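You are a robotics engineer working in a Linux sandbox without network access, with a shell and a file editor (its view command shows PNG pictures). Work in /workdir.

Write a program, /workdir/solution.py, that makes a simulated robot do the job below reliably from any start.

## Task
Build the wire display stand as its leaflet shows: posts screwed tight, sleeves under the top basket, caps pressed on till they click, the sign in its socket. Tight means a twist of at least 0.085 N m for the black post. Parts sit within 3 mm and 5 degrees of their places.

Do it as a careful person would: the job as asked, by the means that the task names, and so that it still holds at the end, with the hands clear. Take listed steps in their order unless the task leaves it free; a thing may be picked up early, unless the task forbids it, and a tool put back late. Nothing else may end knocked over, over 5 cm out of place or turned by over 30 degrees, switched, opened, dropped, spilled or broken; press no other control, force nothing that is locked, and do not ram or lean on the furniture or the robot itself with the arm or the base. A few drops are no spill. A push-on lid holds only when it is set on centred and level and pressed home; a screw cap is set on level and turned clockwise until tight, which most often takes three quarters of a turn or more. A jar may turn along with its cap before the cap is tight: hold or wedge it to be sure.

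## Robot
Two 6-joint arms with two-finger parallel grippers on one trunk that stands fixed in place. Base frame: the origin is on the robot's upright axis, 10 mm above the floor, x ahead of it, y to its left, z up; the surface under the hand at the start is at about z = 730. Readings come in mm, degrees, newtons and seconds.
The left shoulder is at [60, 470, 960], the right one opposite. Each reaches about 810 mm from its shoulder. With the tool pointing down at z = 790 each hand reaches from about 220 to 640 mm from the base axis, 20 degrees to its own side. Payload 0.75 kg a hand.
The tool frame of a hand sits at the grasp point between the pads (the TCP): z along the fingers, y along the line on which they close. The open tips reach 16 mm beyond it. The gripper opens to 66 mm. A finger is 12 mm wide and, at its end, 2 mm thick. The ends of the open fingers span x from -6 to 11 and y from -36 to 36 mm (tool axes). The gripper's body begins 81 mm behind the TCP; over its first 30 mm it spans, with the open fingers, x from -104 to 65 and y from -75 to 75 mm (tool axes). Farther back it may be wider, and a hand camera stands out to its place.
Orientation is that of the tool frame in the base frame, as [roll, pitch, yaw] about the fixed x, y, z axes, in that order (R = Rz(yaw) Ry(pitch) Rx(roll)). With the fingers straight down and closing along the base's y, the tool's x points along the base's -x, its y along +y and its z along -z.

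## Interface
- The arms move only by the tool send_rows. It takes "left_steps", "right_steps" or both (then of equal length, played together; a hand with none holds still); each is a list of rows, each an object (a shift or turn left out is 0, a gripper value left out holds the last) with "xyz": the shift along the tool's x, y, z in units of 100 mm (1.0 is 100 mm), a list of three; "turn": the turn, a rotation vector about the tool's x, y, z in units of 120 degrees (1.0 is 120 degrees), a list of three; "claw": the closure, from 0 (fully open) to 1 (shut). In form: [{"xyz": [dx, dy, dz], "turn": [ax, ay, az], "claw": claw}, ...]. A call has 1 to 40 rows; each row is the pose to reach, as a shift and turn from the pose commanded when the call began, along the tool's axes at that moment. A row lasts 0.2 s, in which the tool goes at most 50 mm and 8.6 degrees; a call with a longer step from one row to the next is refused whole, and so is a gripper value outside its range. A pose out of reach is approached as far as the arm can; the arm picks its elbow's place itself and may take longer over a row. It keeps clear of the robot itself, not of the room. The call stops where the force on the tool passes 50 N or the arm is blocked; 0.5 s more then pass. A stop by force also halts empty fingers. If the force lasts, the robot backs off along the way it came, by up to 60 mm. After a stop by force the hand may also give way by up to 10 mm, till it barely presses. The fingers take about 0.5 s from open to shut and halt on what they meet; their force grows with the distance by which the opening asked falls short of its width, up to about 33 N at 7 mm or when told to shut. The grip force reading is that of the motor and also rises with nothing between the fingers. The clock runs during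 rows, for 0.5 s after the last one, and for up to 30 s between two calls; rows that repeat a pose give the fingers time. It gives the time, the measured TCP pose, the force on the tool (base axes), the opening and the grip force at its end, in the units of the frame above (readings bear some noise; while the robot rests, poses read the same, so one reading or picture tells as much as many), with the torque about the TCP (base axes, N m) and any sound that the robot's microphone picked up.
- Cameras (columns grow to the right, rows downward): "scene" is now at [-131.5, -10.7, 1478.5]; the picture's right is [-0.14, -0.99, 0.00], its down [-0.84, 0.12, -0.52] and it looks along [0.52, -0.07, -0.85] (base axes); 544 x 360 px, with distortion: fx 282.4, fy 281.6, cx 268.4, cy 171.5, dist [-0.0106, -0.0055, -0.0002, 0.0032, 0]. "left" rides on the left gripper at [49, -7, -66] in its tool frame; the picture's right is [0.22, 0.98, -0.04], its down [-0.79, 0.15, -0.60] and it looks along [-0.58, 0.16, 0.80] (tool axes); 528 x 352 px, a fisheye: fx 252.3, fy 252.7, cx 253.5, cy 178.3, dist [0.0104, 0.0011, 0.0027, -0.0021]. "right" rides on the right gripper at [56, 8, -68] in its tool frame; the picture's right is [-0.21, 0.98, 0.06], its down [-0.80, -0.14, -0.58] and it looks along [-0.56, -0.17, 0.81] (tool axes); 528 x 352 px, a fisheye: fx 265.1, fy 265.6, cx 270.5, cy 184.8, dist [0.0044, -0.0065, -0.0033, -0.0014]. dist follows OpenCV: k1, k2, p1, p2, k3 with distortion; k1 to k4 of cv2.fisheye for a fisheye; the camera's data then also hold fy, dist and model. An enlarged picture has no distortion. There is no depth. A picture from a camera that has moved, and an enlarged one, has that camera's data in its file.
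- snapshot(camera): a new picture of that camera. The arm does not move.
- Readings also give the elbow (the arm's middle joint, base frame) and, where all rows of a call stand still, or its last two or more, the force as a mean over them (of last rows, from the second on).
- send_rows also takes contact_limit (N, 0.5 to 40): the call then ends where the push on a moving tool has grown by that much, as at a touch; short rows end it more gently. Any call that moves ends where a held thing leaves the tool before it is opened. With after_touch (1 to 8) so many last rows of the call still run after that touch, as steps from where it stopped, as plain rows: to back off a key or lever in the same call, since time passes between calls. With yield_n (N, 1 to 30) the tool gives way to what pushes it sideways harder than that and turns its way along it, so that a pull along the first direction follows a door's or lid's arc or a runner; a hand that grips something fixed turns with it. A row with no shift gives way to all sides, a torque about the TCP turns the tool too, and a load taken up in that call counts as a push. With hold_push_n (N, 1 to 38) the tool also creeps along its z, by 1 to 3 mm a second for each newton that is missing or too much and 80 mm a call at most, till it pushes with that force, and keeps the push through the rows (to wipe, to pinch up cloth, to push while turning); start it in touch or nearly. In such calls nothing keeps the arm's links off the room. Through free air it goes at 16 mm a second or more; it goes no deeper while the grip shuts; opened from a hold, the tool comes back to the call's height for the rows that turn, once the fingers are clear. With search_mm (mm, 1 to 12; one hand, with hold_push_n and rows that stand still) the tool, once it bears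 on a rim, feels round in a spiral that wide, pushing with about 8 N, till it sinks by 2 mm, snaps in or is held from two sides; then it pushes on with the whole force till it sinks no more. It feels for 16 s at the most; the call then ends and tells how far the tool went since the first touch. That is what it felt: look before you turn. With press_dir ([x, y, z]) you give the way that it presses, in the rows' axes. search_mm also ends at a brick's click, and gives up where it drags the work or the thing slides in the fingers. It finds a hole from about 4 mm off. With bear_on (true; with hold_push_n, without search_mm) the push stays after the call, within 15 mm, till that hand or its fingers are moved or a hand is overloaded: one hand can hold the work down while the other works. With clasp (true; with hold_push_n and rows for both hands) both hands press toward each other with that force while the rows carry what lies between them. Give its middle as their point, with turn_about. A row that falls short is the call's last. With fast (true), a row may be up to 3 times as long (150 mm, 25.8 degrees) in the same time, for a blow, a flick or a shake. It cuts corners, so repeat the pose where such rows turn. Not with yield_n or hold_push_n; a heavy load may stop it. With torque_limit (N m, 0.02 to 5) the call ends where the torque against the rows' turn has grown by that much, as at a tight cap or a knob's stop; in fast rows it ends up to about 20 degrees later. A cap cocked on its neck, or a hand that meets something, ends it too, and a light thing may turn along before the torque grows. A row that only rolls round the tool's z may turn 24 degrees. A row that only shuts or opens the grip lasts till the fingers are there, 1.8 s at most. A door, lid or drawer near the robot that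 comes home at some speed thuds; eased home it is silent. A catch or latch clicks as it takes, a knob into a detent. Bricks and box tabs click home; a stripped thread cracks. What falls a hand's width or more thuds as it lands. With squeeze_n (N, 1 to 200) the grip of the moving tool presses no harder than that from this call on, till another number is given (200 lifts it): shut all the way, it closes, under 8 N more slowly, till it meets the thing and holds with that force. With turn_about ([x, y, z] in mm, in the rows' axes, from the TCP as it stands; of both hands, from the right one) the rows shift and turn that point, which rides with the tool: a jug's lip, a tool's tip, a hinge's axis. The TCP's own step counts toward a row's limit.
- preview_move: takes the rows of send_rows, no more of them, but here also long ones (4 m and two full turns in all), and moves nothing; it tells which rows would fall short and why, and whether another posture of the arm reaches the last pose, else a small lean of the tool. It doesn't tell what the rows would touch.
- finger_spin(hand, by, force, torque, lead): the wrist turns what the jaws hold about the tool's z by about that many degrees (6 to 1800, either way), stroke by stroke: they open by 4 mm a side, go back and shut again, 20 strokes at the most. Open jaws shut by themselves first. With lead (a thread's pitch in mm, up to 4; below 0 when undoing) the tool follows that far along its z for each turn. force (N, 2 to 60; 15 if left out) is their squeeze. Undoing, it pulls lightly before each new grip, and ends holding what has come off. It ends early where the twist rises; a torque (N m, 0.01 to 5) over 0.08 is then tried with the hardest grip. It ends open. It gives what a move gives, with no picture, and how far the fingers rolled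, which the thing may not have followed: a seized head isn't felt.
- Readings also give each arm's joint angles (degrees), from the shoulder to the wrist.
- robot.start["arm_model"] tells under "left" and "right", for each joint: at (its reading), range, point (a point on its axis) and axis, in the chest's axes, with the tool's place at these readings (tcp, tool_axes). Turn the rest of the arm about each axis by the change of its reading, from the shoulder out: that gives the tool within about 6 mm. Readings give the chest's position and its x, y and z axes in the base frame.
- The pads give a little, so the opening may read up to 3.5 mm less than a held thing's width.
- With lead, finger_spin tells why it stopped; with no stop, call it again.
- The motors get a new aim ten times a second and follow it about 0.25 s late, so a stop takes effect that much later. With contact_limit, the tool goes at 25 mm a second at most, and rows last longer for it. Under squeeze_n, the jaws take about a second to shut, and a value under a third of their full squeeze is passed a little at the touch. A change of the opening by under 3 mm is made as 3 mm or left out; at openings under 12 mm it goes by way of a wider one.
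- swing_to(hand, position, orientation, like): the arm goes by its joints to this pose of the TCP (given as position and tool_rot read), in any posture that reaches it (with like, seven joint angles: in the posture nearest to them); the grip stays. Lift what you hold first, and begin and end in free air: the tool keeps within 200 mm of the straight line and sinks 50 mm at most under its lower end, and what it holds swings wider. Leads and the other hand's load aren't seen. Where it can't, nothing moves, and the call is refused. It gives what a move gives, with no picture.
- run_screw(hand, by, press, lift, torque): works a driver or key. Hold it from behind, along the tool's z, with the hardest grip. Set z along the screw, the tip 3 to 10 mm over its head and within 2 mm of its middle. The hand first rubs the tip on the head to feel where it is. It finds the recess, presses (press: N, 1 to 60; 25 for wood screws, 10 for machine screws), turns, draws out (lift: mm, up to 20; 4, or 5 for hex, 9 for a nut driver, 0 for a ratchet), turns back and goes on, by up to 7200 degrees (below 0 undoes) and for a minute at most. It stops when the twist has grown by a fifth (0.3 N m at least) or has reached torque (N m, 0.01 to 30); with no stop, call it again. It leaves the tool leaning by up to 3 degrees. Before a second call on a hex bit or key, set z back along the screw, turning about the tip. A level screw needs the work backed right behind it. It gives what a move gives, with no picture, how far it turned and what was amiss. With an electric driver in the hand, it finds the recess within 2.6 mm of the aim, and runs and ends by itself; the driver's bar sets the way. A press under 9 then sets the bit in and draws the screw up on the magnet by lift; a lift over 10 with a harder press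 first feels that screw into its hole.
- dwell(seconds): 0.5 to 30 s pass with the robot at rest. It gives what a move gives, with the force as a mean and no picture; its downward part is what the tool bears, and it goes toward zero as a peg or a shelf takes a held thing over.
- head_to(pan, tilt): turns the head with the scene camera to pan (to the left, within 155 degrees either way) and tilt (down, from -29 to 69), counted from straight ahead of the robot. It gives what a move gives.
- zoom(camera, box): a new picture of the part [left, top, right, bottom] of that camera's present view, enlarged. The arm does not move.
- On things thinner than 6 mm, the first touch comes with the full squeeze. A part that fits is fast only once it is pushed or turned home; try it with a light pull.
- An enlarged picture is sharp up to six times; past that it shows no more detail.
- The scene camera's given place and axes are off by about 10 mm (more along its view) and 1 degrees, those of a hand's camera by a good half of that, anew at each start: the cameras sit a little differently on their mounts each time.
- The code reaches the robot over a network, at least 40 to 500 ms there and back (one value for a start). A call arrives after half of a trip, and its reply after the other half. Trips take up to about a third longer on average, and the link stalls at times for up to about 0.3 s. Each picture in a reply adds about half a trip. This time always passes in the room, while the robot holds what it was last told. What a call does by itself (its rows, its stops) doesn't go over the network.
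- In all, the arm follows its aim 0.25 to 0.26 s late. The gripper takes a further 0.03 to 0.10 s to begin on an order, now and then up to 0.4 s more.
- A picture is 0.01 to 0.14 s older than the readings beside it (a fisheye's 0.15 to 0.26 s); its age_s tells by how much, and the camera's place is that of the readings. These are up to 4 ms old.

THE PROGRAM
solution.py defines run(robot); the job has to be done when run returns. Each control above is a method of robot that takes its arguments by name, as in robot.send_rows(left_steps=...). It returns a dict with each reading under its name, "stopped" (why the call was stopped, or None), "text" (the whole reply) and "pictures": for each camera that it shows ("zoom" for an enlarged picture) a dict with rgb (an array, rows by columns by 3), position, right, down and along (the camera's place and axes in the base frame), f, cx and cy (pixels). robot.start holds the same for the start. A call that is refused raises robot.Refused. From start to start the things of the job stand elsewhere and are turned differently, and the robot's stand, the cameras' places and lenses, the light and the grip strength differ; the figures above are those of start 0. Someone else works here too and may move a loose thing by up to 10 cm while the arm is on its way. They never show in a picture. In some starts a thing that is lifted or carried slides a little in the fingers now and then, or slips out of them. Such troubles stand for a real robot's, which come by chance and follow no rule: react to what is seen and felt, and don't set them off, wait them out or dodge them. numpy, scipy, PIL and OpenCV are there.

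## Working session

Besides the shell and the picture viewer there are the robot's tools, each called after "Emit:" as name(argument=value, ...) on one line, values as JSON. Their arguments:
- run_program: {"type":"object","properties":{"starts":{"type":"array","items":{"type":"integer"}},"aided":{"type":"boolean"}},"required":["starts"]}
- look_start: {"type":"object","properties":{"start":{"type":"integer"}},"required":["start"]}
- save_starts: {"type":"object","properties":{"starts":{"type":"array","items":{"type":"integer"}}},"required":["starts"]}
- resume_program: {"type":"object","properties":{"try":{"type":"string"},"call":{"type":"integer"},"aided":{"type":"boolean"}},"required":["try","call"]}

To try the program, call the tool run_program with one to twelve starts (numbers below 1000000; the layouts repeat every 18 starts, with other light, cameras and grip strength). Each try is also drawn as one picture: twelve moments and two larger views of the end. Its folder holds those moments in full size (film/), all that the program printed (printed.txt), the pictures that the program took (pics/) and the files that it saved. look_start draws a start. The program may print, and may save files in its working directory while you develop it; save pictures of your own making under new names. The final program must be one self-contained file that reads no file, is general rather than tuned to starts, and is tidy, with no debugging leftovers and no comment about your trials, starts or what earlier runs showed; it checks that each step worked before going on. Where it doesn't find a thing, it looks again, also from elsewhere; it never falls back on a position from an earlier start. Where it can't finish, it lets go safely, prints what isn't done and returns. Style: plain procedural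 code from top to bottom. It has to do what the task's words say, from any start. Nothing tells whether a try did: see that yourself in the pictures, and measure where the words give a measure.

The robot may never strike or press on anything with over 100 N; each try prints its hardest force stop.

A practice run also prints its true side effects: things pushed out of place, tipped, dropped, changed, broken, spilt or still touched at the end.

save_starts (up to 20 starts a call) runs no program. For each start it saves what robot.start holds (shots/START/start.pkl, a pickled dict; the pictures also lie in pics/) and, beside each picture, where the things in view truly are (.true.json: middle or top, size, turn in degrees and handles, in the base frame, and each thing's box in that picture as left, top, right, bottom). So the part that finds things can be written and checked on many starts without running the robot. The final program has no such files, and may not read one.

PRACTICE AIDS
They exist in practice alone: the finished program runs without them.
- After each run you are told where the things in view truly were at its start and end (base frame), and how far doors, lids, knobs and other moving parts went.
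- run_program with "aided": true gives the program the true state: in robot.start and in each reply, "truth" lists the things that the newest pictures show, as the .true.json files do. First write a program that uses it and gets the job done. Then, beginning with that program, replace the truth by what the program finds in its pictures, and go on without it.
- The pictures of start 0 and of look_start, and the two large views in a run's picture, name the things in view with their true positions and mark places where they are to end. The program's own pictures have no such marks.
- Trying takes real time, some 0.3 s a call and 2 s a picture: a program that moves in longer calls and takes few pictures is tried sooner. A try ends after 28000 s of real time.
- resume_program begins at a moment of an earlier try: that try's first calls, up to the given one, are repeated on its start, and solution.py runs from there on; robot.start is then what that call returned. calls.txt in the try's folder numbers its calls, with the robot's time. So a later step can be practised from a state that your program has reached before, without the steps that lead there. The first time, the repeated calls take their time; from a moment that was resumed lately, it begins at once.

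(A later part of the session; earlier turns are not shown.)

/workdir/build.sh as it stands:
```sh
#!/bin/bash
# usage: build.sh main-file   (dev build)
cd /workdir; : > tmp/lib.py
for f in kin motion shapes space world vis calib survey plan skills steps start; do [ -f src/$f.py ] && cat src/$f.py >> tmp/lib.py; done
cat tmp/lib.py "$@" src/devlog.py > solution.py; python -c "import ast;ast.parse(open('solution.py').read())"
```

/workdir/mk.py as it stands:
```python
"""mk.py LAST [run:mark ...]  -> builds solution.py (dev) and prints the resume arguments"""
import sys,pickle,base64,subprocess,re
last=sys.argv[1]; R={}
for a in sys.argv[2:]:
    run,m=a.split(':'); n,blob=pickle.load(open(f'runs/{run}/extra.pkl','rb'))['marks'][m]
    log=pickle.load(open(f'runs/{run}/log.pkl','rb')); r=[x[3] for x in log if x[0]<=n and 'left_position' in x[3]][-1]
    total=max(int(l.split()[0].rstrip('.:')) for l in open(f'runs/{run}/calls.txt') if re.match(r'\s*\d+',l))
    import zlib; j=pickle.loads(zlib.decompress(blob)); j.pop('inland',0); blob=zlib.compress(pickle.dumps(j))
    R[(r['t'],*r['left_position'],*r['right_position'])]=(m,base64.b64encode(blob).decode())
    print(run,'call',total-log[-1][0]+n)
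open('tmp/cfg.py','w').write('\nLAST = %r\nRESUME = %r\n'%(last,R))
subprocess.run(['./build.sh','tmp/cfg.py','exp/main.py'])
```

View /workdir/runs/023_start10/film.png

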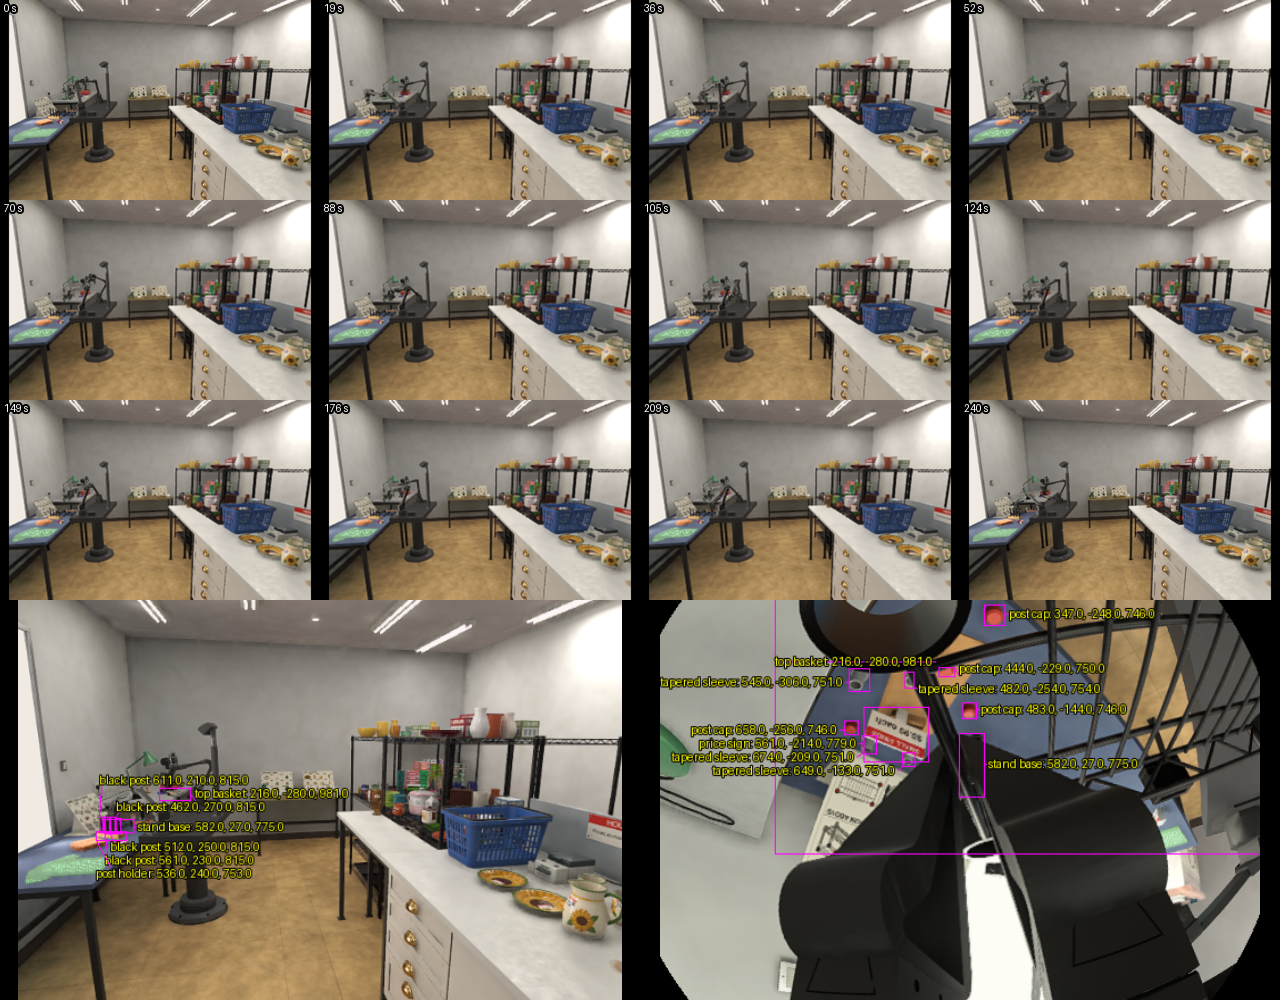

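```bash
cd /workdir && wc -l src/*.py exp/*.py mk.py
```

```text
   206 src/calib.py
    55 src/devlog.py
   190 src/kin.py
   184 src/motion.py
   222 src/plan.py
   104 src/shapes.py
   396 src/skills.py
   110 src/space.py
    17 src/start.py
    72 src/steps.py
   189 src/survey.py
   330 src/vis.py
    53 src/world.py
    30 exp/e1.py
    10 exp/e10.py
    14 exp/e11.py
     9 exp/e12.py
    20 exp/e2.py
    30 exp/e3.py
    24 exp/e4.py
    25 exp/e5.py
    28 exp/e6.py
    28 exp/e7.py
    20 exp/e8.py
    26 exp/e9.py
    44 exp/m0.py
    33 exp/m1.py
    23 exp/main.py
    12 mk.py
  2504 total
```

```bash
cd /workdir && cat src/kin.py src/motion.py
```

```text
"""Builds the wire display stand with two arms and their hand cameras.

Lengths are in mm and angles in degrees. A pose is a 4 x 4 matrix; most functions also take stacks of them.
"""
import cv2
import numpy as np
from scipy import ndimage
from scipy.linalg import block_diag
from scipy.optimize import linear_sum_assignment
from scipy.sparse.csgraph import dijkstra
from scipy.spatial.transform import Rotation


class Trouble(Exception):
    """A step that could not be done."""


# ---------------------------------------------------------------- poses

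UP = np.array([0.0, 0.0, 1.0])
ORIGIN = np.zeros(3)


def rot_about(axis, deg):
    i, j = (axis + 1) % 3, (axis + 2) % 3
    out = np.zeros(np.shape(deg) + (3, 3))
    out[..., axis, axis] = 1.0
    out[..., i, i] = out[..., j, j] = np.cos(np.radians(deg))
    out[..., j, i] = np.sin(np.radians(deg))
    out[..., i, j] = -out[..., j, i]
    return out


def rot_x(deg):
    return rot_about(0, deg)


def rot_y(deg):
    return rot_about(1, deg)


def rot_z(deg):
    return rot_about(2, deg)


def rot_of(vector):
    return Rotation.from_rotvec(vector, degrees=True).as_matrix()


def vector_of(rot):
    return Rotation.from_matrix(rot).as_rotvec(degrees=True)


def pose(rot, position=ORIGIN):
    out = np.zeros(np.broadcast_shapes(np.shape(rot)[:-2], np.shape(position)[:-1]) + (4, 4))
    out[..., :3, :3] = rot
    out[..., :3, 3] = position
    out[..., 3, 3] = 1.0
    return out


def shift(position):
    return pose(np.eye(3), position)


def inverse(frame):
    back = np.swapaxes(frame[..., :3, :3], -1, -2)
    return pose(back, -(back @ frame[..., :3, 3:])[..., 0])


def apply(frame, points):
    points = np.asarray(points, float)
    turned = points @ np.swapaxes(frame[..., :3, :3], -1, -2)
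    return turned + (frame[..., :3, 3] if points.ndim == 1 or frame.ndim == 2 else frame[..., None, :3, 3])


def length(v):
    return np.linalg.norm(v, axis=-1)


def unit(v):
    return np.asarray(v, float) / np.maximum(length(v), 1e-12)[..., None]


def wrap(deg, period=360.0):
    return (deg + period / 2) % period - period / 2


def angle_of(y, x):
    return np.degrees(np.arctan2(y, x))


def yaw_of(frame):
    return angle_of(frame[..., 1, 0], frame[..., 0, 0])


def tilt_of(frame):
    return angle_of(length(frame[..., :2, 2]), frame[..., 2, 2])


def grid(*axes):
    return np.stack(np.meshgrid(*axes, indexing="ij"), -1).reshape(-1, len(axes)).astype(float)


def pose_gap(goal, frame, point=ORIGIN):
    """The shift of a point that rides on a frame, and the turn, that lead from the frame to the goal."""
    return np.append(apply(goal, point) - apply(frame, point), vector_of(goal[:3, :3] @ frame[:3, :3].T))


# ---------------------------------------------------------------- the arms' build

HANDS = ("left", "right")
OTHER = {"left": "right", "right": "left"}
SIDE = {"left": -1.0, "right": 1.0}
SHOULDER = {"left": np.array([60.0, 470.0, 960.0]), "right": np.array([60.0, -470.0, 960.0])}
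UPPER_ARM = np.array([59.55, 0.0, 300.0])
FOREARM = 300.0
HAND_LENGTH = 199.7
JOINT_LOW = np.array([-168.0, -98.0, 22.0, -165.0, -96.0, -165.0])
JOINT_HIGH = np.array([168.0, 69.0, 170.0, 165.0, 118.0, 165.0])
TOOL_IN_LINK = rot_y(90.0)
FULL_OPENING = 66.0


def chain(hand, q):
    """Tool pose, a point on each joint's axis, and the axes, for joint angles q."""
    s = SIDE[hand]
    waist = rot_z(s * q[..., 0])
    elbow = SHOULDER[hand] + waist @ rot_y(q[..., 1]) @ UPPER_ARM
    fore = waist @ rot_y(q[..., 1] + q[..., 2] - 90.0)
    wrist = elbow + FOREARM * fore[..., 0]
    rolled = fore @ rot_x(s * q[..., 3])
    link = rolled @ rot_y(q[..., 4]) @ rot_x(s * q[..., 5])
    shoulder = np.broadcast_to(SHOULDER[hand], elbow.shape)
    points = np.stack([shoulder, shoulder, elbow, wrist, wrist, wrist], -2)
    axes = np.stack([s * waist[..., 2], waist[..., 1], waist[..., 1],
                     s * fore[..., 0], rolled[..., 1], s * link[..., 0]], -2)
    return pose(link @ TOOL_IN_LINK, wrist + HAND_LENGTH * link[..., 0]), points, axes


def forward(hand, q):
    return chain(hand, q)[0]


def jacobian(hand, q, point=ORIGIN):
    """Tool pose, and the shift of a point on the tool and its turn for one degree of each joint."""
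    tool, points, axes = chain(hand, q)
    return tool, np.vstack([np.radians(np.cross(axes, apply(tool, point) - points)).T, axes.T])


def joints_for(hand, tool):
    """Joint angles for a tool pose, with the forearm rolled least; NaN where it is out of reach."""
    s = SIDE[hand]
    wrist = tool[..., :3, 3] - HAND_LENGTH * tool[..., :3, 2] - SHOULDER[hand]
    upper, span, crook = length(UPPER_ARM), length(wrist), angle_of(UPPER_ARM[0], UPPER_ARM[2])
    raised = np.arccos(np.clip((upper ** 2 + span ** 2 - FOREARM ** 2) / (2 * upper * span), -1, 1))
    bent = np.arccos(np.clip((span ** 2 - upper ** 2 - FOREARM ** 2) / (2 * upper * FOREARM), -1, 1))
    yaw = angle_of(wrist[..., 1], wrist[..., 0])
    q1 = angle_of(length(wrist[..., :2]), wrist[..., 2]) - np.degrees(raised) - crook
    q2 = np.degrees(bent) + crook
    link = rot_y(90.0 - q1 - q2) @ rot_z(-yaw) @ tool[..., :3, :3] @ TOOL_IN_LINK.T
    q3 = wrap(angle_of(link[..., 1, 0], -link[..., 2, 0]), 180.0)
    link = rot_x(-q3) @ link
    q4 = angle_of(-link[..., 2, 0], link[..., 0, 0])
    q5 = angle_of(-link[..., 1, 2], link[..., 1, 1])
    q = np.stack([s * yaw, q1, q2, s * q3, q4, s * q5], -1)
    return np.where(np.all((q >= JOINT_LOW) & (q <= JOINT_HIGH), -1, keepdims=True), q, np.nan)


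def solve_near(hand, goal, q, point=ORIGIN):
    """Joint angles close to q that bring a point of the tool to its place at the goal pose."""
    weight = np.array([1, 1, 1, 3, 3, 3.0])
    start = q
    for _ in range(12):
        tool, slopes = jacobian(hand, q, point)
        step = np.linalg.lstsq(np.vstack([slopes * weight[:, None], 0.15 * np.eye(6)]),
                               np.append(pose_gap(goal, tool, point) * weight, 0.15 * (start - q)), rcond=None)[0]
        q = np.clip(q + step / max(1.0, np.abs(step).max() / 15), JOINT_LOW - 2, JOINT_HIGH + 2)
        if np.abs(step).max() < 0.005:
            break
    return q


def tool_rot(heading, tilt, roll=0.0):
    """Tool axes: fingers tilted from straight down toward the heading, then rolled about themselves."""
    return rot_z(heading) @ rot_y(180.0 - tilt) @ rot_z(roll)


def bearing(hand, point):
    return angle_of(point[..., 1] - SHOULDER[hand][1], point[..., 0] - SHOULDER[hand][0])


# ---------------------------------------------------------------- reading and moving the arms

def gravity_torques(hand, q):
    tool, points, axes = chain(hand, q)
    masses = ((0.8, 0.35 * points[1] + 0.65 * points[2], 2), (0.75, (points[2] + points[3]) / 2, 3),
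              (0.8, apply(tool, [-15.0, 0.0, -115.0]), 6))
    return sum(-9.81e-3 * kg * np.cross(axes, centre - points)[:, 2] * (np.arange(6) < joints)
               for kg, centre, joints in masses)


def note_readings(job, reply):
    """Keep both arms' readings; the pose reading sharpens the coarser joint readings."""
    for hand in HANDS:
        arm = job[hand]
        read = pose(Rotation.from_euler("xyz", reply[hand + "_tool_rot"], degrees=True).as_matrix(),
                    reply[hand + "_position"])
        q = np.delete(np.array(reply[hand + "_joint angles"], float), 2)
        tool, slopes = jacobian(hand, q)
        weight = np.array([1, 1, 1, 2, 2, 2.0])
        q += np.linalg.lstsq(np.vstack([slopes * weight[:, None], 2 * np.eye(6)]),
                             np.append(pose_gap(read, tool) * weight, np.zeros(6)), rcond=None)[0]
        arm["way"] = np.clip(arm["way"] + (q - arm.get("q", q)) / 0.25, -1, 1)
        arm.update(q=q, read=read, width=reply[hand + "_width"], gravity=gravity_torques(hand, q),
                   force=np.array(reply[hand + "_wrist_force"]), torque=np.array(reply[hand + "_ft_torque"]))
    job["still"] = False
    return reply


def rest(job):
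    """Let the arms come to rest, so that readings and pictures agree."""
    if not job["still"]:
        note_readings(job, job["robot"].dwell(seconds=0.5))
        job["still"] = True


def joint_errors(errors, gravity, way):
    """By how much the joints truly differ from their readings: offset, give under load, and play."""
    return errors[:6] + errors[6:12] * gravity + errors[12:18] * way


def true_joints(job, hand):
    arm = job[hand]
    return arm["q"] + joint_errors(arm["errors"], arm["gravity"], arm["way"])


def true_tool(job, hand):
    return forward(hand, true_joints(job, hand))


def command_for(job, hand, q, way):
    """The command that leaves the soft joints truly at q when they arrive going this way (0: staying)."""
    arm, gravity = job[hand], gravity_torques(hand, q)
    sag = np.array([0, 0.146, 0.13, 0.75, 0.42, 0]) * gravity + arm["sag"]
    friction = np.array([0.11, 0.33 + 0.08 * abs(gravity[1]), 0.45, 0.12, 0.22, 0.22]) + arm["friction"]
    return q - joint_errors(arm["errors"], gravity, np.where(way, way, arm["way"])) - sag + way * friction


def swing_to_command(job, hand, command):
    goal = forward(hand, command)
    reply = note_readings(job, job["robot"].swing_to(
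        hand=hand, position=goal[:3, 3].tolist(), like=np.insert(command, 2, 0.0).tolist(),
        orientation=Rotation.from_matrix(goal[:3, :3]).as_euler("xyz", degrees=True).tolist()))
    job[hand]["aim"] = command_for(job, hand, true_joints(job, hand), np.zeros(6)) if reply["stopped"] else command
    return reply


def play(job, hand, commands, opening=None, **options):
    """Send joint commands as rows. Tells whether all of them were played."""
    arm = job[hand]
    filled, last = [], arm["aim"]
    for q in commands:
        gap = pose_gap(forward(hand, q), forward(hand, last))
        turn_limit = 23.0 if np.array_equal(q[:5], arm["aim"][:5]) and np.array_equal(q[:5], last[:5]) else 7.5
        count = int(max(1, np.ceil(length(gap[:3]) / 42), np.ceil(length(gap[3:]) / turn_limit),
                        np.ceil(np.abs(q - last).max() / 23)))
        filled += list(np.linspace(last, q, count + 1)[1:])
        last = q
    for first in range(0, len(filled), 40):
        batch = np.array(filled[first:first + 40])
        rows = [{"xyz": (step[:3, 3] / 100).tolist(), "turn": (vector_of(step[:3, :3]) / 120).tolist()}
                for step in inverse(forward(hand, arm["aim"])) @ forward(hand, batch)]
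        if opening is not None:
            rows[0]["claw"] = float(np.clip(1 - opening / FULL_OPENING, 0, 1))
        reply = note_readings(job, job["robot"].send_rows(**{hand + "_steps": rows}, **options))
        arm.update(aim=batch[-1], told=reply["text"])
        if reply["stopped"]:
            note(job, "stop", reply["stopped"])  #dev
            arm["aim"] = command_for(job, hand, true_joints(job, hand), np.zeros(6))
            return False
    return True


def follow(job, hand, path, learn=True, **options):
    """Lead the true joints along a path, allowing for sag and friction, and learn from where they end."""
    arm = job[hand]
    last, commands = true_joints(job, hand), []
    for q in path:
        way = np.sign(q - last) * (np.abs(q - last) > 0.02)
        commands.append(command_for(job, hand, q, way))
        last = q
    done = play(job, hand, commands, **options)
    if done and learn:
        miss = np.clip(true_joints(job, hand) - last, -0.8, 0.8) * [1, 1, 1, abs(last[4]) > 25, 1, 0]
        arm["sag"] = np.clip(arm["sag"] + 0.35 * miss, -1.5, 1.5)
        arm["friction"] = np.clip(arm["friction"] - 0.15 * miss * way, -0.1, 0.3)
    return done


def straight_joints(hand, q, goal, step, point=ORIGIN):
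    """Joint angles along the straight way from q to the goal pose."""
    first = forward(hand, q)
    gap = pose_gap(goal, first)
    path = [q]
    for share in np.linspace(0, 1, int(max(length(gap[:3]) / step, length(gap[3:]) / 4.0)) + 2)[1:]:
        between = pose(rot_of(gap[3:] * share) @ first[:3, :3], first[:3, 3] + gap[:3] * share)
        path.append(solve_near(hand, between, path[-1], point))
    return path[1:]


def glide(job, hand, goal, step=10.0, point=ORIGIN, **options):
    """Move the true tool along a straight line, step mm a row."""
    return follow(job, hand, straight_joints(hand, true_joints(job, hand), goal, step, point), **options)


def nudge(job, hand, wanted, point=ORIGIN, learn=True, rows=1):
    """Shift a point of the tool a little, by as few joints as will do it, since each joint that moves adds its error."""
    q = true_joints(job, hand)
    slopes = jacobian(hand, q, point)[1][:3]
    weight = np.array([1.0, 1.0, 0.3])
    choices = []
    for used in grid(*[(0, 1)] * 3, (0,), (0, 1), (0,)):
        step = np.linalg.lstsq(np.vstack([slopes * used * weight[:, None], 0.4 * np.eye(6)]),
                               np.append(wanted * weight, np.zeros(6)), rcond=None)[0]
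        cost = length((slopes @ step - wanted) * weight) ** 2 + used @ [0.12, 0.1, 0.2, 0, 0.2, 0] + 0.4 * step @ step
        choices.append((cost, step))
    return follow(job, hand, np.linspace(q, q + min(choices, key=lambda choice: choice[0])[1], rows + 1)[1:], learn)


def settle(job, hand, goal, point=ORIGIN, within=0.8, height=1.5, tries=5):
    """Creep till a point of the tool stands where the goal pose puts it. Returns what is still missing."""
    for attempt in range(tries + 1):
        gap = pose_gap(goal, true_tool(job, hand), point)
        aligned = length(gap[3:]) < 1.2 or attempt > 1
        if attempt == tries or (length(gap[:2]) < within and abs(gap[2]) < height and aligned):
            return gap[:3]
        if aligned and length(gap[:3]) < 6:
            nudge(job, hand, gap[:3], point)
        else:
            glide(job, hand, goal, 6.0, point)


def swing(job, hand, q, halvings=3):
    """Go by the joints to the true angles q."""
    start = true_joints(job, hand)
    job[hand]["sag"] *= 0.5
    try:
        reply = swing_to_command(job, hand, command_for(job, hand, q, np.sign(np.round(q - start))))
    except job["robot"].Refused as refusal:
        if not halvings:
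            raise Trouble("the %s arm cannot swing: %s" % (hand, refusal))
        swing(job, hand, (start + q) / 2, halvings - 1)
        swing(job, hand, q, halvings - 1)
        return
    if reply["stopped"]:
        raise Trouble("the %s arm was stopped on its way: %s" % (hand, reply["stopped"]))


def travel(job, hand, goal):
    """Bring an arm to true joint angles by a clear way; slowly, if it carries the basket."""
    load = job[hand]["load"]
    for q in route(job, hand, goal):
        if load and load["kind"] == "basket":
            start = true_joints(job, hand)
            if not follow(job, hand, np.linspace(start, q, 3 + int(np.abs((q - start) / [2, 2, 2, 5, 4, 6]).max()))[1:]):
                raise Trouble("the %s arm was stopped on its way" % hand)
        swing(job, hand, q)
    rest(job)


def set_grip(job, hand, opening, squeeze=200):
    play(job, hand, [job[hand]["aim"]], opening, squeeze_n=squeeze)
    return job[hand]["width"]
```

```bash
cd /workdir && cat src/skills.py
```

```text
# ---------------------------------------------------------------- measuring things close to the hands

def set_pose(job, thing, frame):
    """Note a thing's new pose; the parts that are on the base go along with it."""
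    if thing is job["base"]:
        for part in job["things"]:
            if part["state"] in ("placed", "fitted") and part is not thing:
                part["pose"] = frame @ inverse(thing["pose"]) @ part["pose"]
        if thing["state"] == "fitted":
            job["work"] = frame
    thing["pose"] = frame


def unsettle(thing, degrees, millimetres, about=None):
    """Allow for a thing having turned and shifted a little, in its own axes or in the given ones."""
    thing["doubt"] = thing["doubt"] + doubt_of(degrees, millimetres, np.eye(4) if about is None else inverse(about) @ thing["pose"])


def observe(job, pics, things):
    """Fit things to pictures; all cameras but the first may be a little off. Tells which things were seen."""
    cameras = [np.linalg.inv(doubt_of(0.25, 1.2)) * (1 if j else 1e4) for j in range(len(pics))]
    for thing in things:
        unsettle(thing, 0.08, 0.15 if thing["state"] == "held" else 0.5, pics[0]["tool"])
    normal = block_diag(*[np.linalg.inv(thing["doubt"]) for thing in things], *cameras)
    pull, seen = np.zeros(len(normal)), np.zeros(len(things), bool)
    for j, pic in enumerate(pics):
        for i, thing in enumerate(things):
            frame = inverse(pic["pose"]) @ thing["pose"]
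            fit = measure(job, pic, thing, thing["doubt"] + (j > 0) * doubt_of(0.25, 1.2, frame))
            change = inverse(thing["pose"]) @ fit["pose"]
            note(job, "  fit", pic["n"], thing["kind"], fit["share"], int(fit["count"]), vector_of(change[:3, :3]), change[:3, 3])  #dev
            if fit["share"] > 0.42 and fit["count"] > 20:
                slopes = np.zeros((6, len(normal)))
                slopes[:, 6 * i:][:, :6], slopes[:, 6 * (len(things) + j):][:, :6] = np.eye(6), -motion_in(frame)
                told = np.linalg.inv(4 * np.linalg.inv(fit["told"] + 1e-4 * np.eye(6)) + doubt_of(0.03, 0.1))
                normal += slopes.T @ told @ slopes
                error = np.append(vector_of(change[:3, :3]), change[:3, 3])
                pull += slopes.T @ told @ error
                seen[i] = True
    doubt = np.linalg.inv(normal)
    for i, (thing, step) in enumerate(zip(things, (doubt @ pull).reshape(-1, 6))):
        set_pose(job, thing, thing["pose"] @ pose(rot_of(step[:3]), step[3:]))
        thing["doubt"] = doubt[6 * i:, 6 * i:][:6, :6]
        for hand in HANDS:
            if job[hand]["load"] is thing:
                thing["held"] = inverse(true_tool(job, hand)) @ thing["pose"]
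    return seen


def look(job, hands, things, points):
    """Measure things in new pictures, enlarged round the given points."""
    pics = [take_picture(job, hand, points) for hand in hands]
    for hand in HANDS:
        if job[hand]["load"]:
            job[hand]["load"]["pose"] = true_tool(job, hand) @ job[hand]["load"]["held"]
    return observe(job, pics, things)


def around(frame, *half):
    return apply(frame, grid(*[(-size, size) for size in half]))


# ---------------------------------------------------------------- taking things and setting them down

THICKNESS = {"post": 15.9, "sleeve": 21.2, "cap": 21.6, "sign": 3.8, "base": 3.6, "basket": 3.6}


def pads_of(kind):
    return np.array([2.5, 0.0, PAD_DEPTH[kind]])


def check_grip(job, hand):
    thing, width = job[hand]["load"], job[hand]["width"]
    expected = THICKNESS[thing["kind"]] * job["scale"]
    if not max(expected - 4, 1.0) < width < expected + 3:
        raise Trouble("the %s hand does not hold the %s as it should (%.1f mm)" % (hand, thing["kind"], width))


def slide_to(job, hand, tool, step=5.0):
    if not glide(job, hand, tool, step):
        raise Trouble("the %s hand was stopped" % hand)


def pose_above(job, hand, tool, least):
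    """The tool's pose lifted as far as is easy, and at least by the given height if the arm can."""
    tools = shift(np.outer(least + np.array([30, 20, 10, 0, -5, -10]), UP)) @ tool
    q = joints_for(hand, tools)
    if np.isnan(q).all():
        raise Trouble("the %s hand cannot reach far enough" % hand)
    easy = (q[:, 2] > 30) & (clearance(job, hand, q, hand_balls(job, hand), obstacles(job)) > 6)
    return tools[np.argmax((easy | (np.arange(6) > 2)) & ~np.isnan(q[:, 0]))]


def come_above(job, hand, tool, least):
    travel(job, hand, joints_for(hand, pose_above(job, hand, tool, least)))


def rise(job, hand, least):
    """Lift a hand straight up from its work, leaning it a little if it must."""
    tool = true_tool(job, hand)
    try:
        goal = pose_above(job, hand, tool, least)
    except Trouble:
        goal = shift(least * UP) @ tool
    slide_to(job, hand, goal, 6.0)


def close_in(job, hand, thing, tool, lift):
    """Bring open fingers down round a thing, looking on the way. Returns the tool's pose, fitted to the thing."""
    pads = pads_of(thing["kind"])
    spot, yaw = apply(inverse(thing["pose"]) @ tool, pads), yaw_of(thing["pose"])
    come_above(job, hand, tool, lift)
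    for height in (0.9 * LIFT[thing["kind"]], 0.0):
        if not look(job, [hand], [thing], outer_points(job, thing))[0]:
            raise Trouble("the %s is not where it was" % thing["kind"])
        turn = rot_z(0.0 if thing["kind"] in ROUND else yaw_of(thing["pose"]) - yaw)
        goal = pose(turn @ tool[:3, :3], apply(thing["pose"], spot)) @ shift(-pads)
        if height:
            slide_to(job, hand, shift(height * UP) @ goal)
    settle(job, hand, shift(0.85 * LIFT[thing["kind"]] * UP) @ goal, pads, 2.0, 5.0)
    slide_to(job, hand, goal, 4.0)
    gap = settle(job, hand, goal, pads, 1.2)
    note(job, "close in", thing["kind"], gap)  #dev
    if length(gap) > 3.5:
        raise Trouble("the %s hand does not get round the %s" % (hand, thing["kind"]))
    return goal


def grip(job, hand, thing, goal):
    """Shut the fingers on a thing, and note how it should now lie between them."""
    pads = pads_of(thing["kind"])
    off = (apply(inverse(true_tool(job, hand)) @ goal, pads) - pads) * [1, 0, 1]
    set_grip(job, hand, 0.0)
    thing.update(state="held", held=shift(off) @ inverse(goal) @ thing["pose"])
    thing["doubt"] = doubt_of((1.0, 2.0, 1.0), (1.2, 0.7, 1.2), shift(-pads) @ thing["held"])
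    job[hand]["load"] = thing
    note(job, "grip", hand, thing["kind"], job[hand]["width"], off)  #dev
    check_grip(job, hand)


def take(job, hand, thing, tool):
    kind = thing["kind"]
    lift = ENTRY[kind] + LOOK_GAP if on_stand(job, thing["pose"]) else LIFT[kind]
    park(job, OTHER[hand])
    set_grip(job, hand, OPENING[kind])
    unsettle(thing, (2.5, 2.5, 1.5) if kind in WANTED else (0.5, 0.5, 1.0), (3, 3, 1.5))
    grip(job, hand, thing, close_in(job, hand, thing, tool, lift))
    rise(job, hand, lift)
    check_grip(job, hand)


def let_go(job, hand, state):
    thing = job[hand]["load"]
    thing.update(state=state, pose=true_tool(job, hand) @ thing["held"])
    job[hand]["load"] = None
    set_grip(job, hand, OPENING[thing["kind"]])


def pass_on(job, plan):
    """Hand the load to the other hand, if the plan says so. Returns the hand that then holds it."""
    giver = plan["hand"]
    if plan["giver"] is None:
        return giver
    taker, thing = OTHER[giver], job[giver]["load"]
    kind = thing["kind"]
    park(job, taker)
    set_grip(job, taker, OPENING[kind])
    travel(job, giver, joints_for(giver, plan["giver"]))
    settle(job, giver, plan["giver"], within=2.0, height=2.0)
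    check_grip(job, giver)
    thing["pose"] = plan["giver"] @ thing["held"]
    unsettle(thing, 2.5, 2.0, plan["giver"])
    goal = close_in(job, taker, thing, plan["taker"], LIFT[kind])
    if set_grip(job, taker, 0.0) < 1.0:
        raise Trouble("the %s hand missed the %s" % (taker, kind))
    let_go(job, giver, "held")
    grip(job, taker, thing, goal)
    slide_to(job, giver, shift(LIFT[kind] * UP) @ true_tool(job, giver))
    check_grip(job, taker)
    return taker


def stance_for(job, hand, frame, lift, prisms):
    """The twin of a pose in which the hand can best leave its load."""
    thing = job[hand]["load"]
    twins = frame @ twins_of(thing["kind"])
    costs = stance_costs(job, hand, thing["kind"], twins @ inverse(thing["held"]), lift - 8, prisms, -3.0)
    if costs.min() == np.inf:
        raise Trouble("the %s hand cannot set the %s down as it holds it" % (hand, thing["kind"]))
    return twins[costs.argmin()]


def put(job, hand, spot):
    """Set the load down on the table and see where it stands."""
    thing = job[hand]["load"]
    kind = thing["kind"]
    park(job, OTHER[hand])
    if kind in ROUND:
        look(job, [hand], [thing], outer_points(job, dict(thing, pose=true_tool(job, hand) @ thing["held"])))
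    spot = stance_for(job, hand, spot, LIFT[kind], obstacles(job))
    tool = spot @ inverse(thing["held"])
    come_above(job, hand, tool, LIFT[kind])
    check_grip(job, hand)
    slide_to(job, hand, shift(16 * UP) @ tool)
    settle(job, hand, shift(15 * UP) @ tool, within=2.0, height=4.0)
    glide(job, hand, shift(-1.5 * UP) @ tool, 2.5, learn=False)
    let_go(job, hand, "loose")
    rise(job, hand, LIFT[kind])
    thing.update(pose=spot, doubt=doubt_of((1.0, 1.0, 2.0), (3, 3, 1.5)))
    if not look(job, [hand], [thing], outer_points(job, thing))[0]:
        raise Trouble("the %s does not stand where it was put" % kind)


# ---------------------------------------------------------------- putting parts on the stand

PROBE = {"post": 6.0, "sleeve": 6.0, "cap": 5.0, "basket": 8.0, "sign": 5.0}
SEARCH_STEP = {"post": 1.2, "sleeve": 1.0, "cap": 0.8, "basket": 1.5, "sign": 0.4}
JOINT_STIFFNESS = np.array([43.0, 265.0, 227.0, 78.0, 37.0, 10.4])


def watch(job, hand, target, distances):
    """Bring a hand's camera to see the other hand's work from the side. Tells whether it found a place."""
    set_grip(job, hand, FULL_OPENING)
    q, cameras = viewpoints(job, hand, target, distances, (-60, -30, 0, 30, 60), 18.0, job["things"])
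    if not len(q):
        return False
    worker = OTHER[hand]
    sight = np.linspace(target + 22 * unit(cameras - target), cameras, 24, axis=1)
    balls = placed_balls(true_tool(job, worker), hand_balls(job, worker, job[worker]["width"]))
    blocked = np.minimum((length(sight[:, :, None] - balls[:, :3]) - balls[:, 3]).min((1, 2)),
                         ball_gaps(np.insert(sight[:, 2:], 3, 0.0, axis=-1), obstacles(job)).min(-1))
    ways = unit(cameras - target)
    own_way = unit(apply(true_tool(job, worker) @ job[worker]["mount"], ORIGIN) - target)
    cost = (length(cameras - target) / 80 + np.maximum(14 - blocked, 0) / 4 + 2 * (ways @ own_way) ** 2
            + 6 * (ways[:, 2] - 0.6) ** 2 + posture_cost(q) / 4)
    travel(job, hand, q[cost.argmin()])
    return True


def insert(job, hand, corner=0):
    """Lower the load onto its seat: line it up by sight, feel whether it sinks, and try close by till it does."""
    thing, base = job[hand]["load"], job["base"]
    kind = thing["kind"]
    entry = ENTRY[kind] * job["scale"]
    park(job, OTHER[hand])
    look(job, [hand], [thing], outer_points(job, dict(thing, pose=true_tool(job, hand) @ thing["held"])))
    prisms = obstacles(job) if kind == "post" else later_obstacles(job, kind, (), corner if kind in ROUND else None)
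    place = inverse(base["pose"]) @ stance_for(job, hand, seat(job, kind, corner), entry + LOOK_GAP, prisms)

    def tool_at(gap, aside=(0, 0)):
        return base["pose"] @ shift([*aside, entry + gap]) @ place @ inverse(thing["held"])

    def offset():
        return apply(inverse(base["pose"]) @ true_tool(job, hand) @ thing["held"], ORIGIN) - place[:3, 3] - entry * UP

    def see():
        size = {"basket": (120, 70, 25), "sign": (45, 10, 40), "post": (25, 25, 60)}.get(kind, (18, 18, 45))
        return look(job, eyes, [thing, base], around(base["pose"] @ place @ shift(entry * UP), *size)).all()

    eyes = [hand]
    come_above(job, hand, tool_at(0), LOOK_GAP)
    unsettle(base, (0.2, 0.2, 0.7), (2, 2, 1))
    for attempt in range(14):
        check_grip(job, hand)
        if len(eyes) == 1 and (attempt > 1 or kind not in ROUND):
            distances = (260, 300, 340) if kind == "basket" else (130, 160, 200, 250, 300)
            eyes += [OTHER[hand]] * watch(job, OTHER[hand], apply(base["pose"] @ place, entry * UP), distances)
        for gap in (LOOK_GAP - 3, 3.5)[attempt > 0:]:
            if not see():
                raise Trouble("the %s or the stand is not to be seen where it should be" % kind)
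            aside = SEARCH_STEP[kind] * np.sqrt(max(attempt - 2, 0)) * rot_z(137.5 * attempt)[:2, 0]
            glide(job, hand, tool_at(gap, aside), 3.0, thing["held"][:3, 3])
        if kind not in ROUND:
            see()
        mouth = thing["held"][:3, 3]
        settle(job, hand, tool_at(3, aside), mouth, 0.5 * SEARCH_STEP[kind], 1.5, 8)
        before = offset()  #dev
        nudge(job, hand, pose_gap(tool_at(-PROBE[kind], aside), true_tool(job, hand), mouth)[:3], mouth, False, 4)
        note(job, "probe", kind, attempt, before, offset(), job[hand]["force"])  #dev
        unsettle(thing, (0.3, 1.5, 0.3), (0.4, 0.1, 0.4), true_tool(job, hand) @ shift(pads_of(kind)))
        if offset()[2] < -0.5 * PROBE[kind]:
            see()
            note(job, "seen", offset())  #dev
            if offset()[2] < -0.5 * PROBE[kind] and length(offset()[:2]) < 5:
                break
        glide(job, hand, shift((10 - offset()[2]) * UP) @ true_tool(job, hand), 4.0, learn=False)
    else:
        raise Trouble("the %s does not go onto its seat" % kind)
    if kind not in ("post", "cap"):
        glide(job, hand, tool_at(-entry - 1, offset()[:2]), 2.5, thing["held"][:3, 3], learn=False)
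        note(job, "down", offset(), job[hand]["force"])  #dev
        see()  #dev
    let_go(job, hand, "placed")
    thing["corner"] = corner
    rise(job, hand, max(LIFT[kind] - 14, entry) + 10)
    thing["doubt"] = doubt_of(1.5, (1.0, 1.0, 2.0))
    unsettle(base, (0.1, 0.1, 0.5), (1.5, 1.5, 0.5))
    if not see():
        raise Trouble("the %s is not to be seen on its seat" % kind)
    note(job, "placed", kind, seat_error(job, thing))  #dev


def seat_error(job, thing):
    """How far a part stands beside and above its seat, and how far it leans."""
    frame = inverse(seat(job, thing["kind"], thing["corner"])) @ thing["pose"]
    return np.array([length(frame[:2, 3]), frame[2, 3], tilt_of(frame)])


def nearer_hand(job, corner):
    hand = HANDS[np.argmin([length(seat(job, "cap", corner)[:3, 3] - SHOULDER[hand]) for hand in HANDS])]
    park(job, OTHER[hand])
    return hand


def roll(job, hand, degrees, step, **options):
    """Turn the hand about its fingers, clockwise as it looks. Tells whether it went all the way."""
    turns = np.linspace(0, SIDE[hand] * degrees, 1 + int(np.ceil(abs(degrees) / step + 1e-9)))[1:]
    return play(job, hand, job[hand]["aim"] + np.outer(turns, np.eye(6)[5]), **options)


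def screw_in(job, post):
    """Turn a post down its stud, stroke by stroke, till it takes well over the twist that is asked."""
    hand, base = nearer_hand(job, post["corner"]), job["base"]
    pads = UP * PAD_DEPTH["post"]

    def grasp():
        return upright_over(hand, seat(job, "post", post["corner"]) @ shift(UP * (GRASP_HEIGHT["post"] * job["scale"] + 2))) @ shift(-pads)

    set_grip(job, hand, 30.0)
    come_above(job, hand, grasp(), 30.0)
    for stroke in range(10):
        unsettle(base, (0.1, 0.1, 1.0), (1.5, 1.5, 0.7), post["pose"])
        if not look(job, [hand], [base], outer_points(job, base))[0] and not stroke:
            raise Trouble("the stand is not where it was")
        if not stroke:
            settle(job, hand, shift(27 * UP) @ grasp(), pads, 2.5, 5.0)
            slide_to(job, hand, grasp(), 4.0)
        roll(job, hand, -138 - SIDE[hand] * job[hand]["q"][5], 22.0)
        gap = settle(job, hand, pose(true_tool(job, hand)[:3, :3], grasp()[:3, 3]), within=1.0, height=2.0)
        if not 0.7 < set_grip(job, hand, 0.0) / THICKNESS["post"] / job["scale"] < 1.15:
            raise Trouble("the post is not between the fingers")
        free = roll(job, hand, 270, 6.9, torque_limit=0.08)
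        twists = [job[hand]["torque"][2]]
        for _ in range(0 if free else 5):
            roll(job, hand, 2.5, 1.0)
            twists.append(job[hand]["torque"][2])
            if min(twists[-2:]) > 0.17:
                break
        note(job, "stroke", stroke, gap, free, job[hand]["q"][5], np.array(twists), pose_gap(grasp(), true_tool(job, hand))[:3])  #dev
        set_grip(job, hand, 28.0)
        if not free and np.sort(twists)[-2] > 0.14:
            break
    else:
        raise Trouble("the post does not get tight")
    rise(job, hand, 30.0)
    unsettle(base, (0.1, 0.1, 2.5), (1.5, 1.5, 0.5), post["pose"])
    post.update(pose=seat(job, "post", post["corner"]) @ shift(UP), doubt=doubt_of(0.5, (1.5, 1.5, 2.0)))
    roll(job, hand, -SIDE[hand] * job[hand]["q"][5] + 0.1, 22.0)
    seen = look(job, [hand], [post, base], around(post["pose"] @ shift(45 * UP), 30, 30, 100))
    note(job, "screwed", seen, seat_error(job, post))  #dev


def press_home(job, cap):
    """Press a cap with the shut fingertips, harder and harder, till it clicks."""
    hand, base = nearer_hand(job, cap["corner"]), job["base"]
    tips = np.array([2.5, 0.0, 16.0])

    def tool_at(gap):
        upright = pose(base["pose"][:3, :3], apply(cap["pose"], UP * (16 * job["scale"] + gap)))
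        return upright_over(hand, upright) @ shift(-tips)

    come_above(job, hand, tool_at(0), 14.0)
    unsettle(base, (0.1, 0.1, 0.5), (1.5, 1.5, 1.0))
    unsettle(cap, 0.5, 1.2)
    if not look(job, [hand], [cap, base], around(cap["pose"], 35, 35, 35))[0]:
        raise Trouble("the cap is not on its post")
    set_grip(job, hand, 0.0)
    slide_to(job, hand, tool_at(4), 3.0)
    settle(job, hand, tool_at(3), tips, 1.0)
    glide(job, hand, tool_at(-1), 1.5, tips, learn=False)
    touch = job[hand]["aim"]
    per_newton = np.degrees(np.degrees(jacobian(hand, true_joints(job, hand), tips)[1][2]) / -1000 / JOINT_STIFFNESS)
    for force in (4, 8, 13, 18, 24, 30, 36, 42):
        done = play(job, hand, np.linspace(job[hand]["aim"], touch + force * per_newton, 4)[1:])
        clicked = "click" in job[hand]["told"]
        note(job, "press", force, pose_gap(true_tool(job, hand), tool_at(0), tips)[:3], job[hand]["force"], clicked)  #dev
        if clicked or not done:
            break
    play(job, hand, np.linspace(job[hand]["aim"], touch, 6)[1:])
    rise(job, hand, 25.0)
    set_grip(job, hand, OPENING["cap"])
    cap.update(pose=seat(job, "cap", cap["corner"]) @ shift(UP), doubt=doubt_of(1.0, (1.5, 1.5, 3.0)))
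    seen = look(job, [hand], [cap, base], around(cap["pose"], 35, 35, 35))
    note(job, "pressed", seen, seat_error(job, cap))  #dev
```

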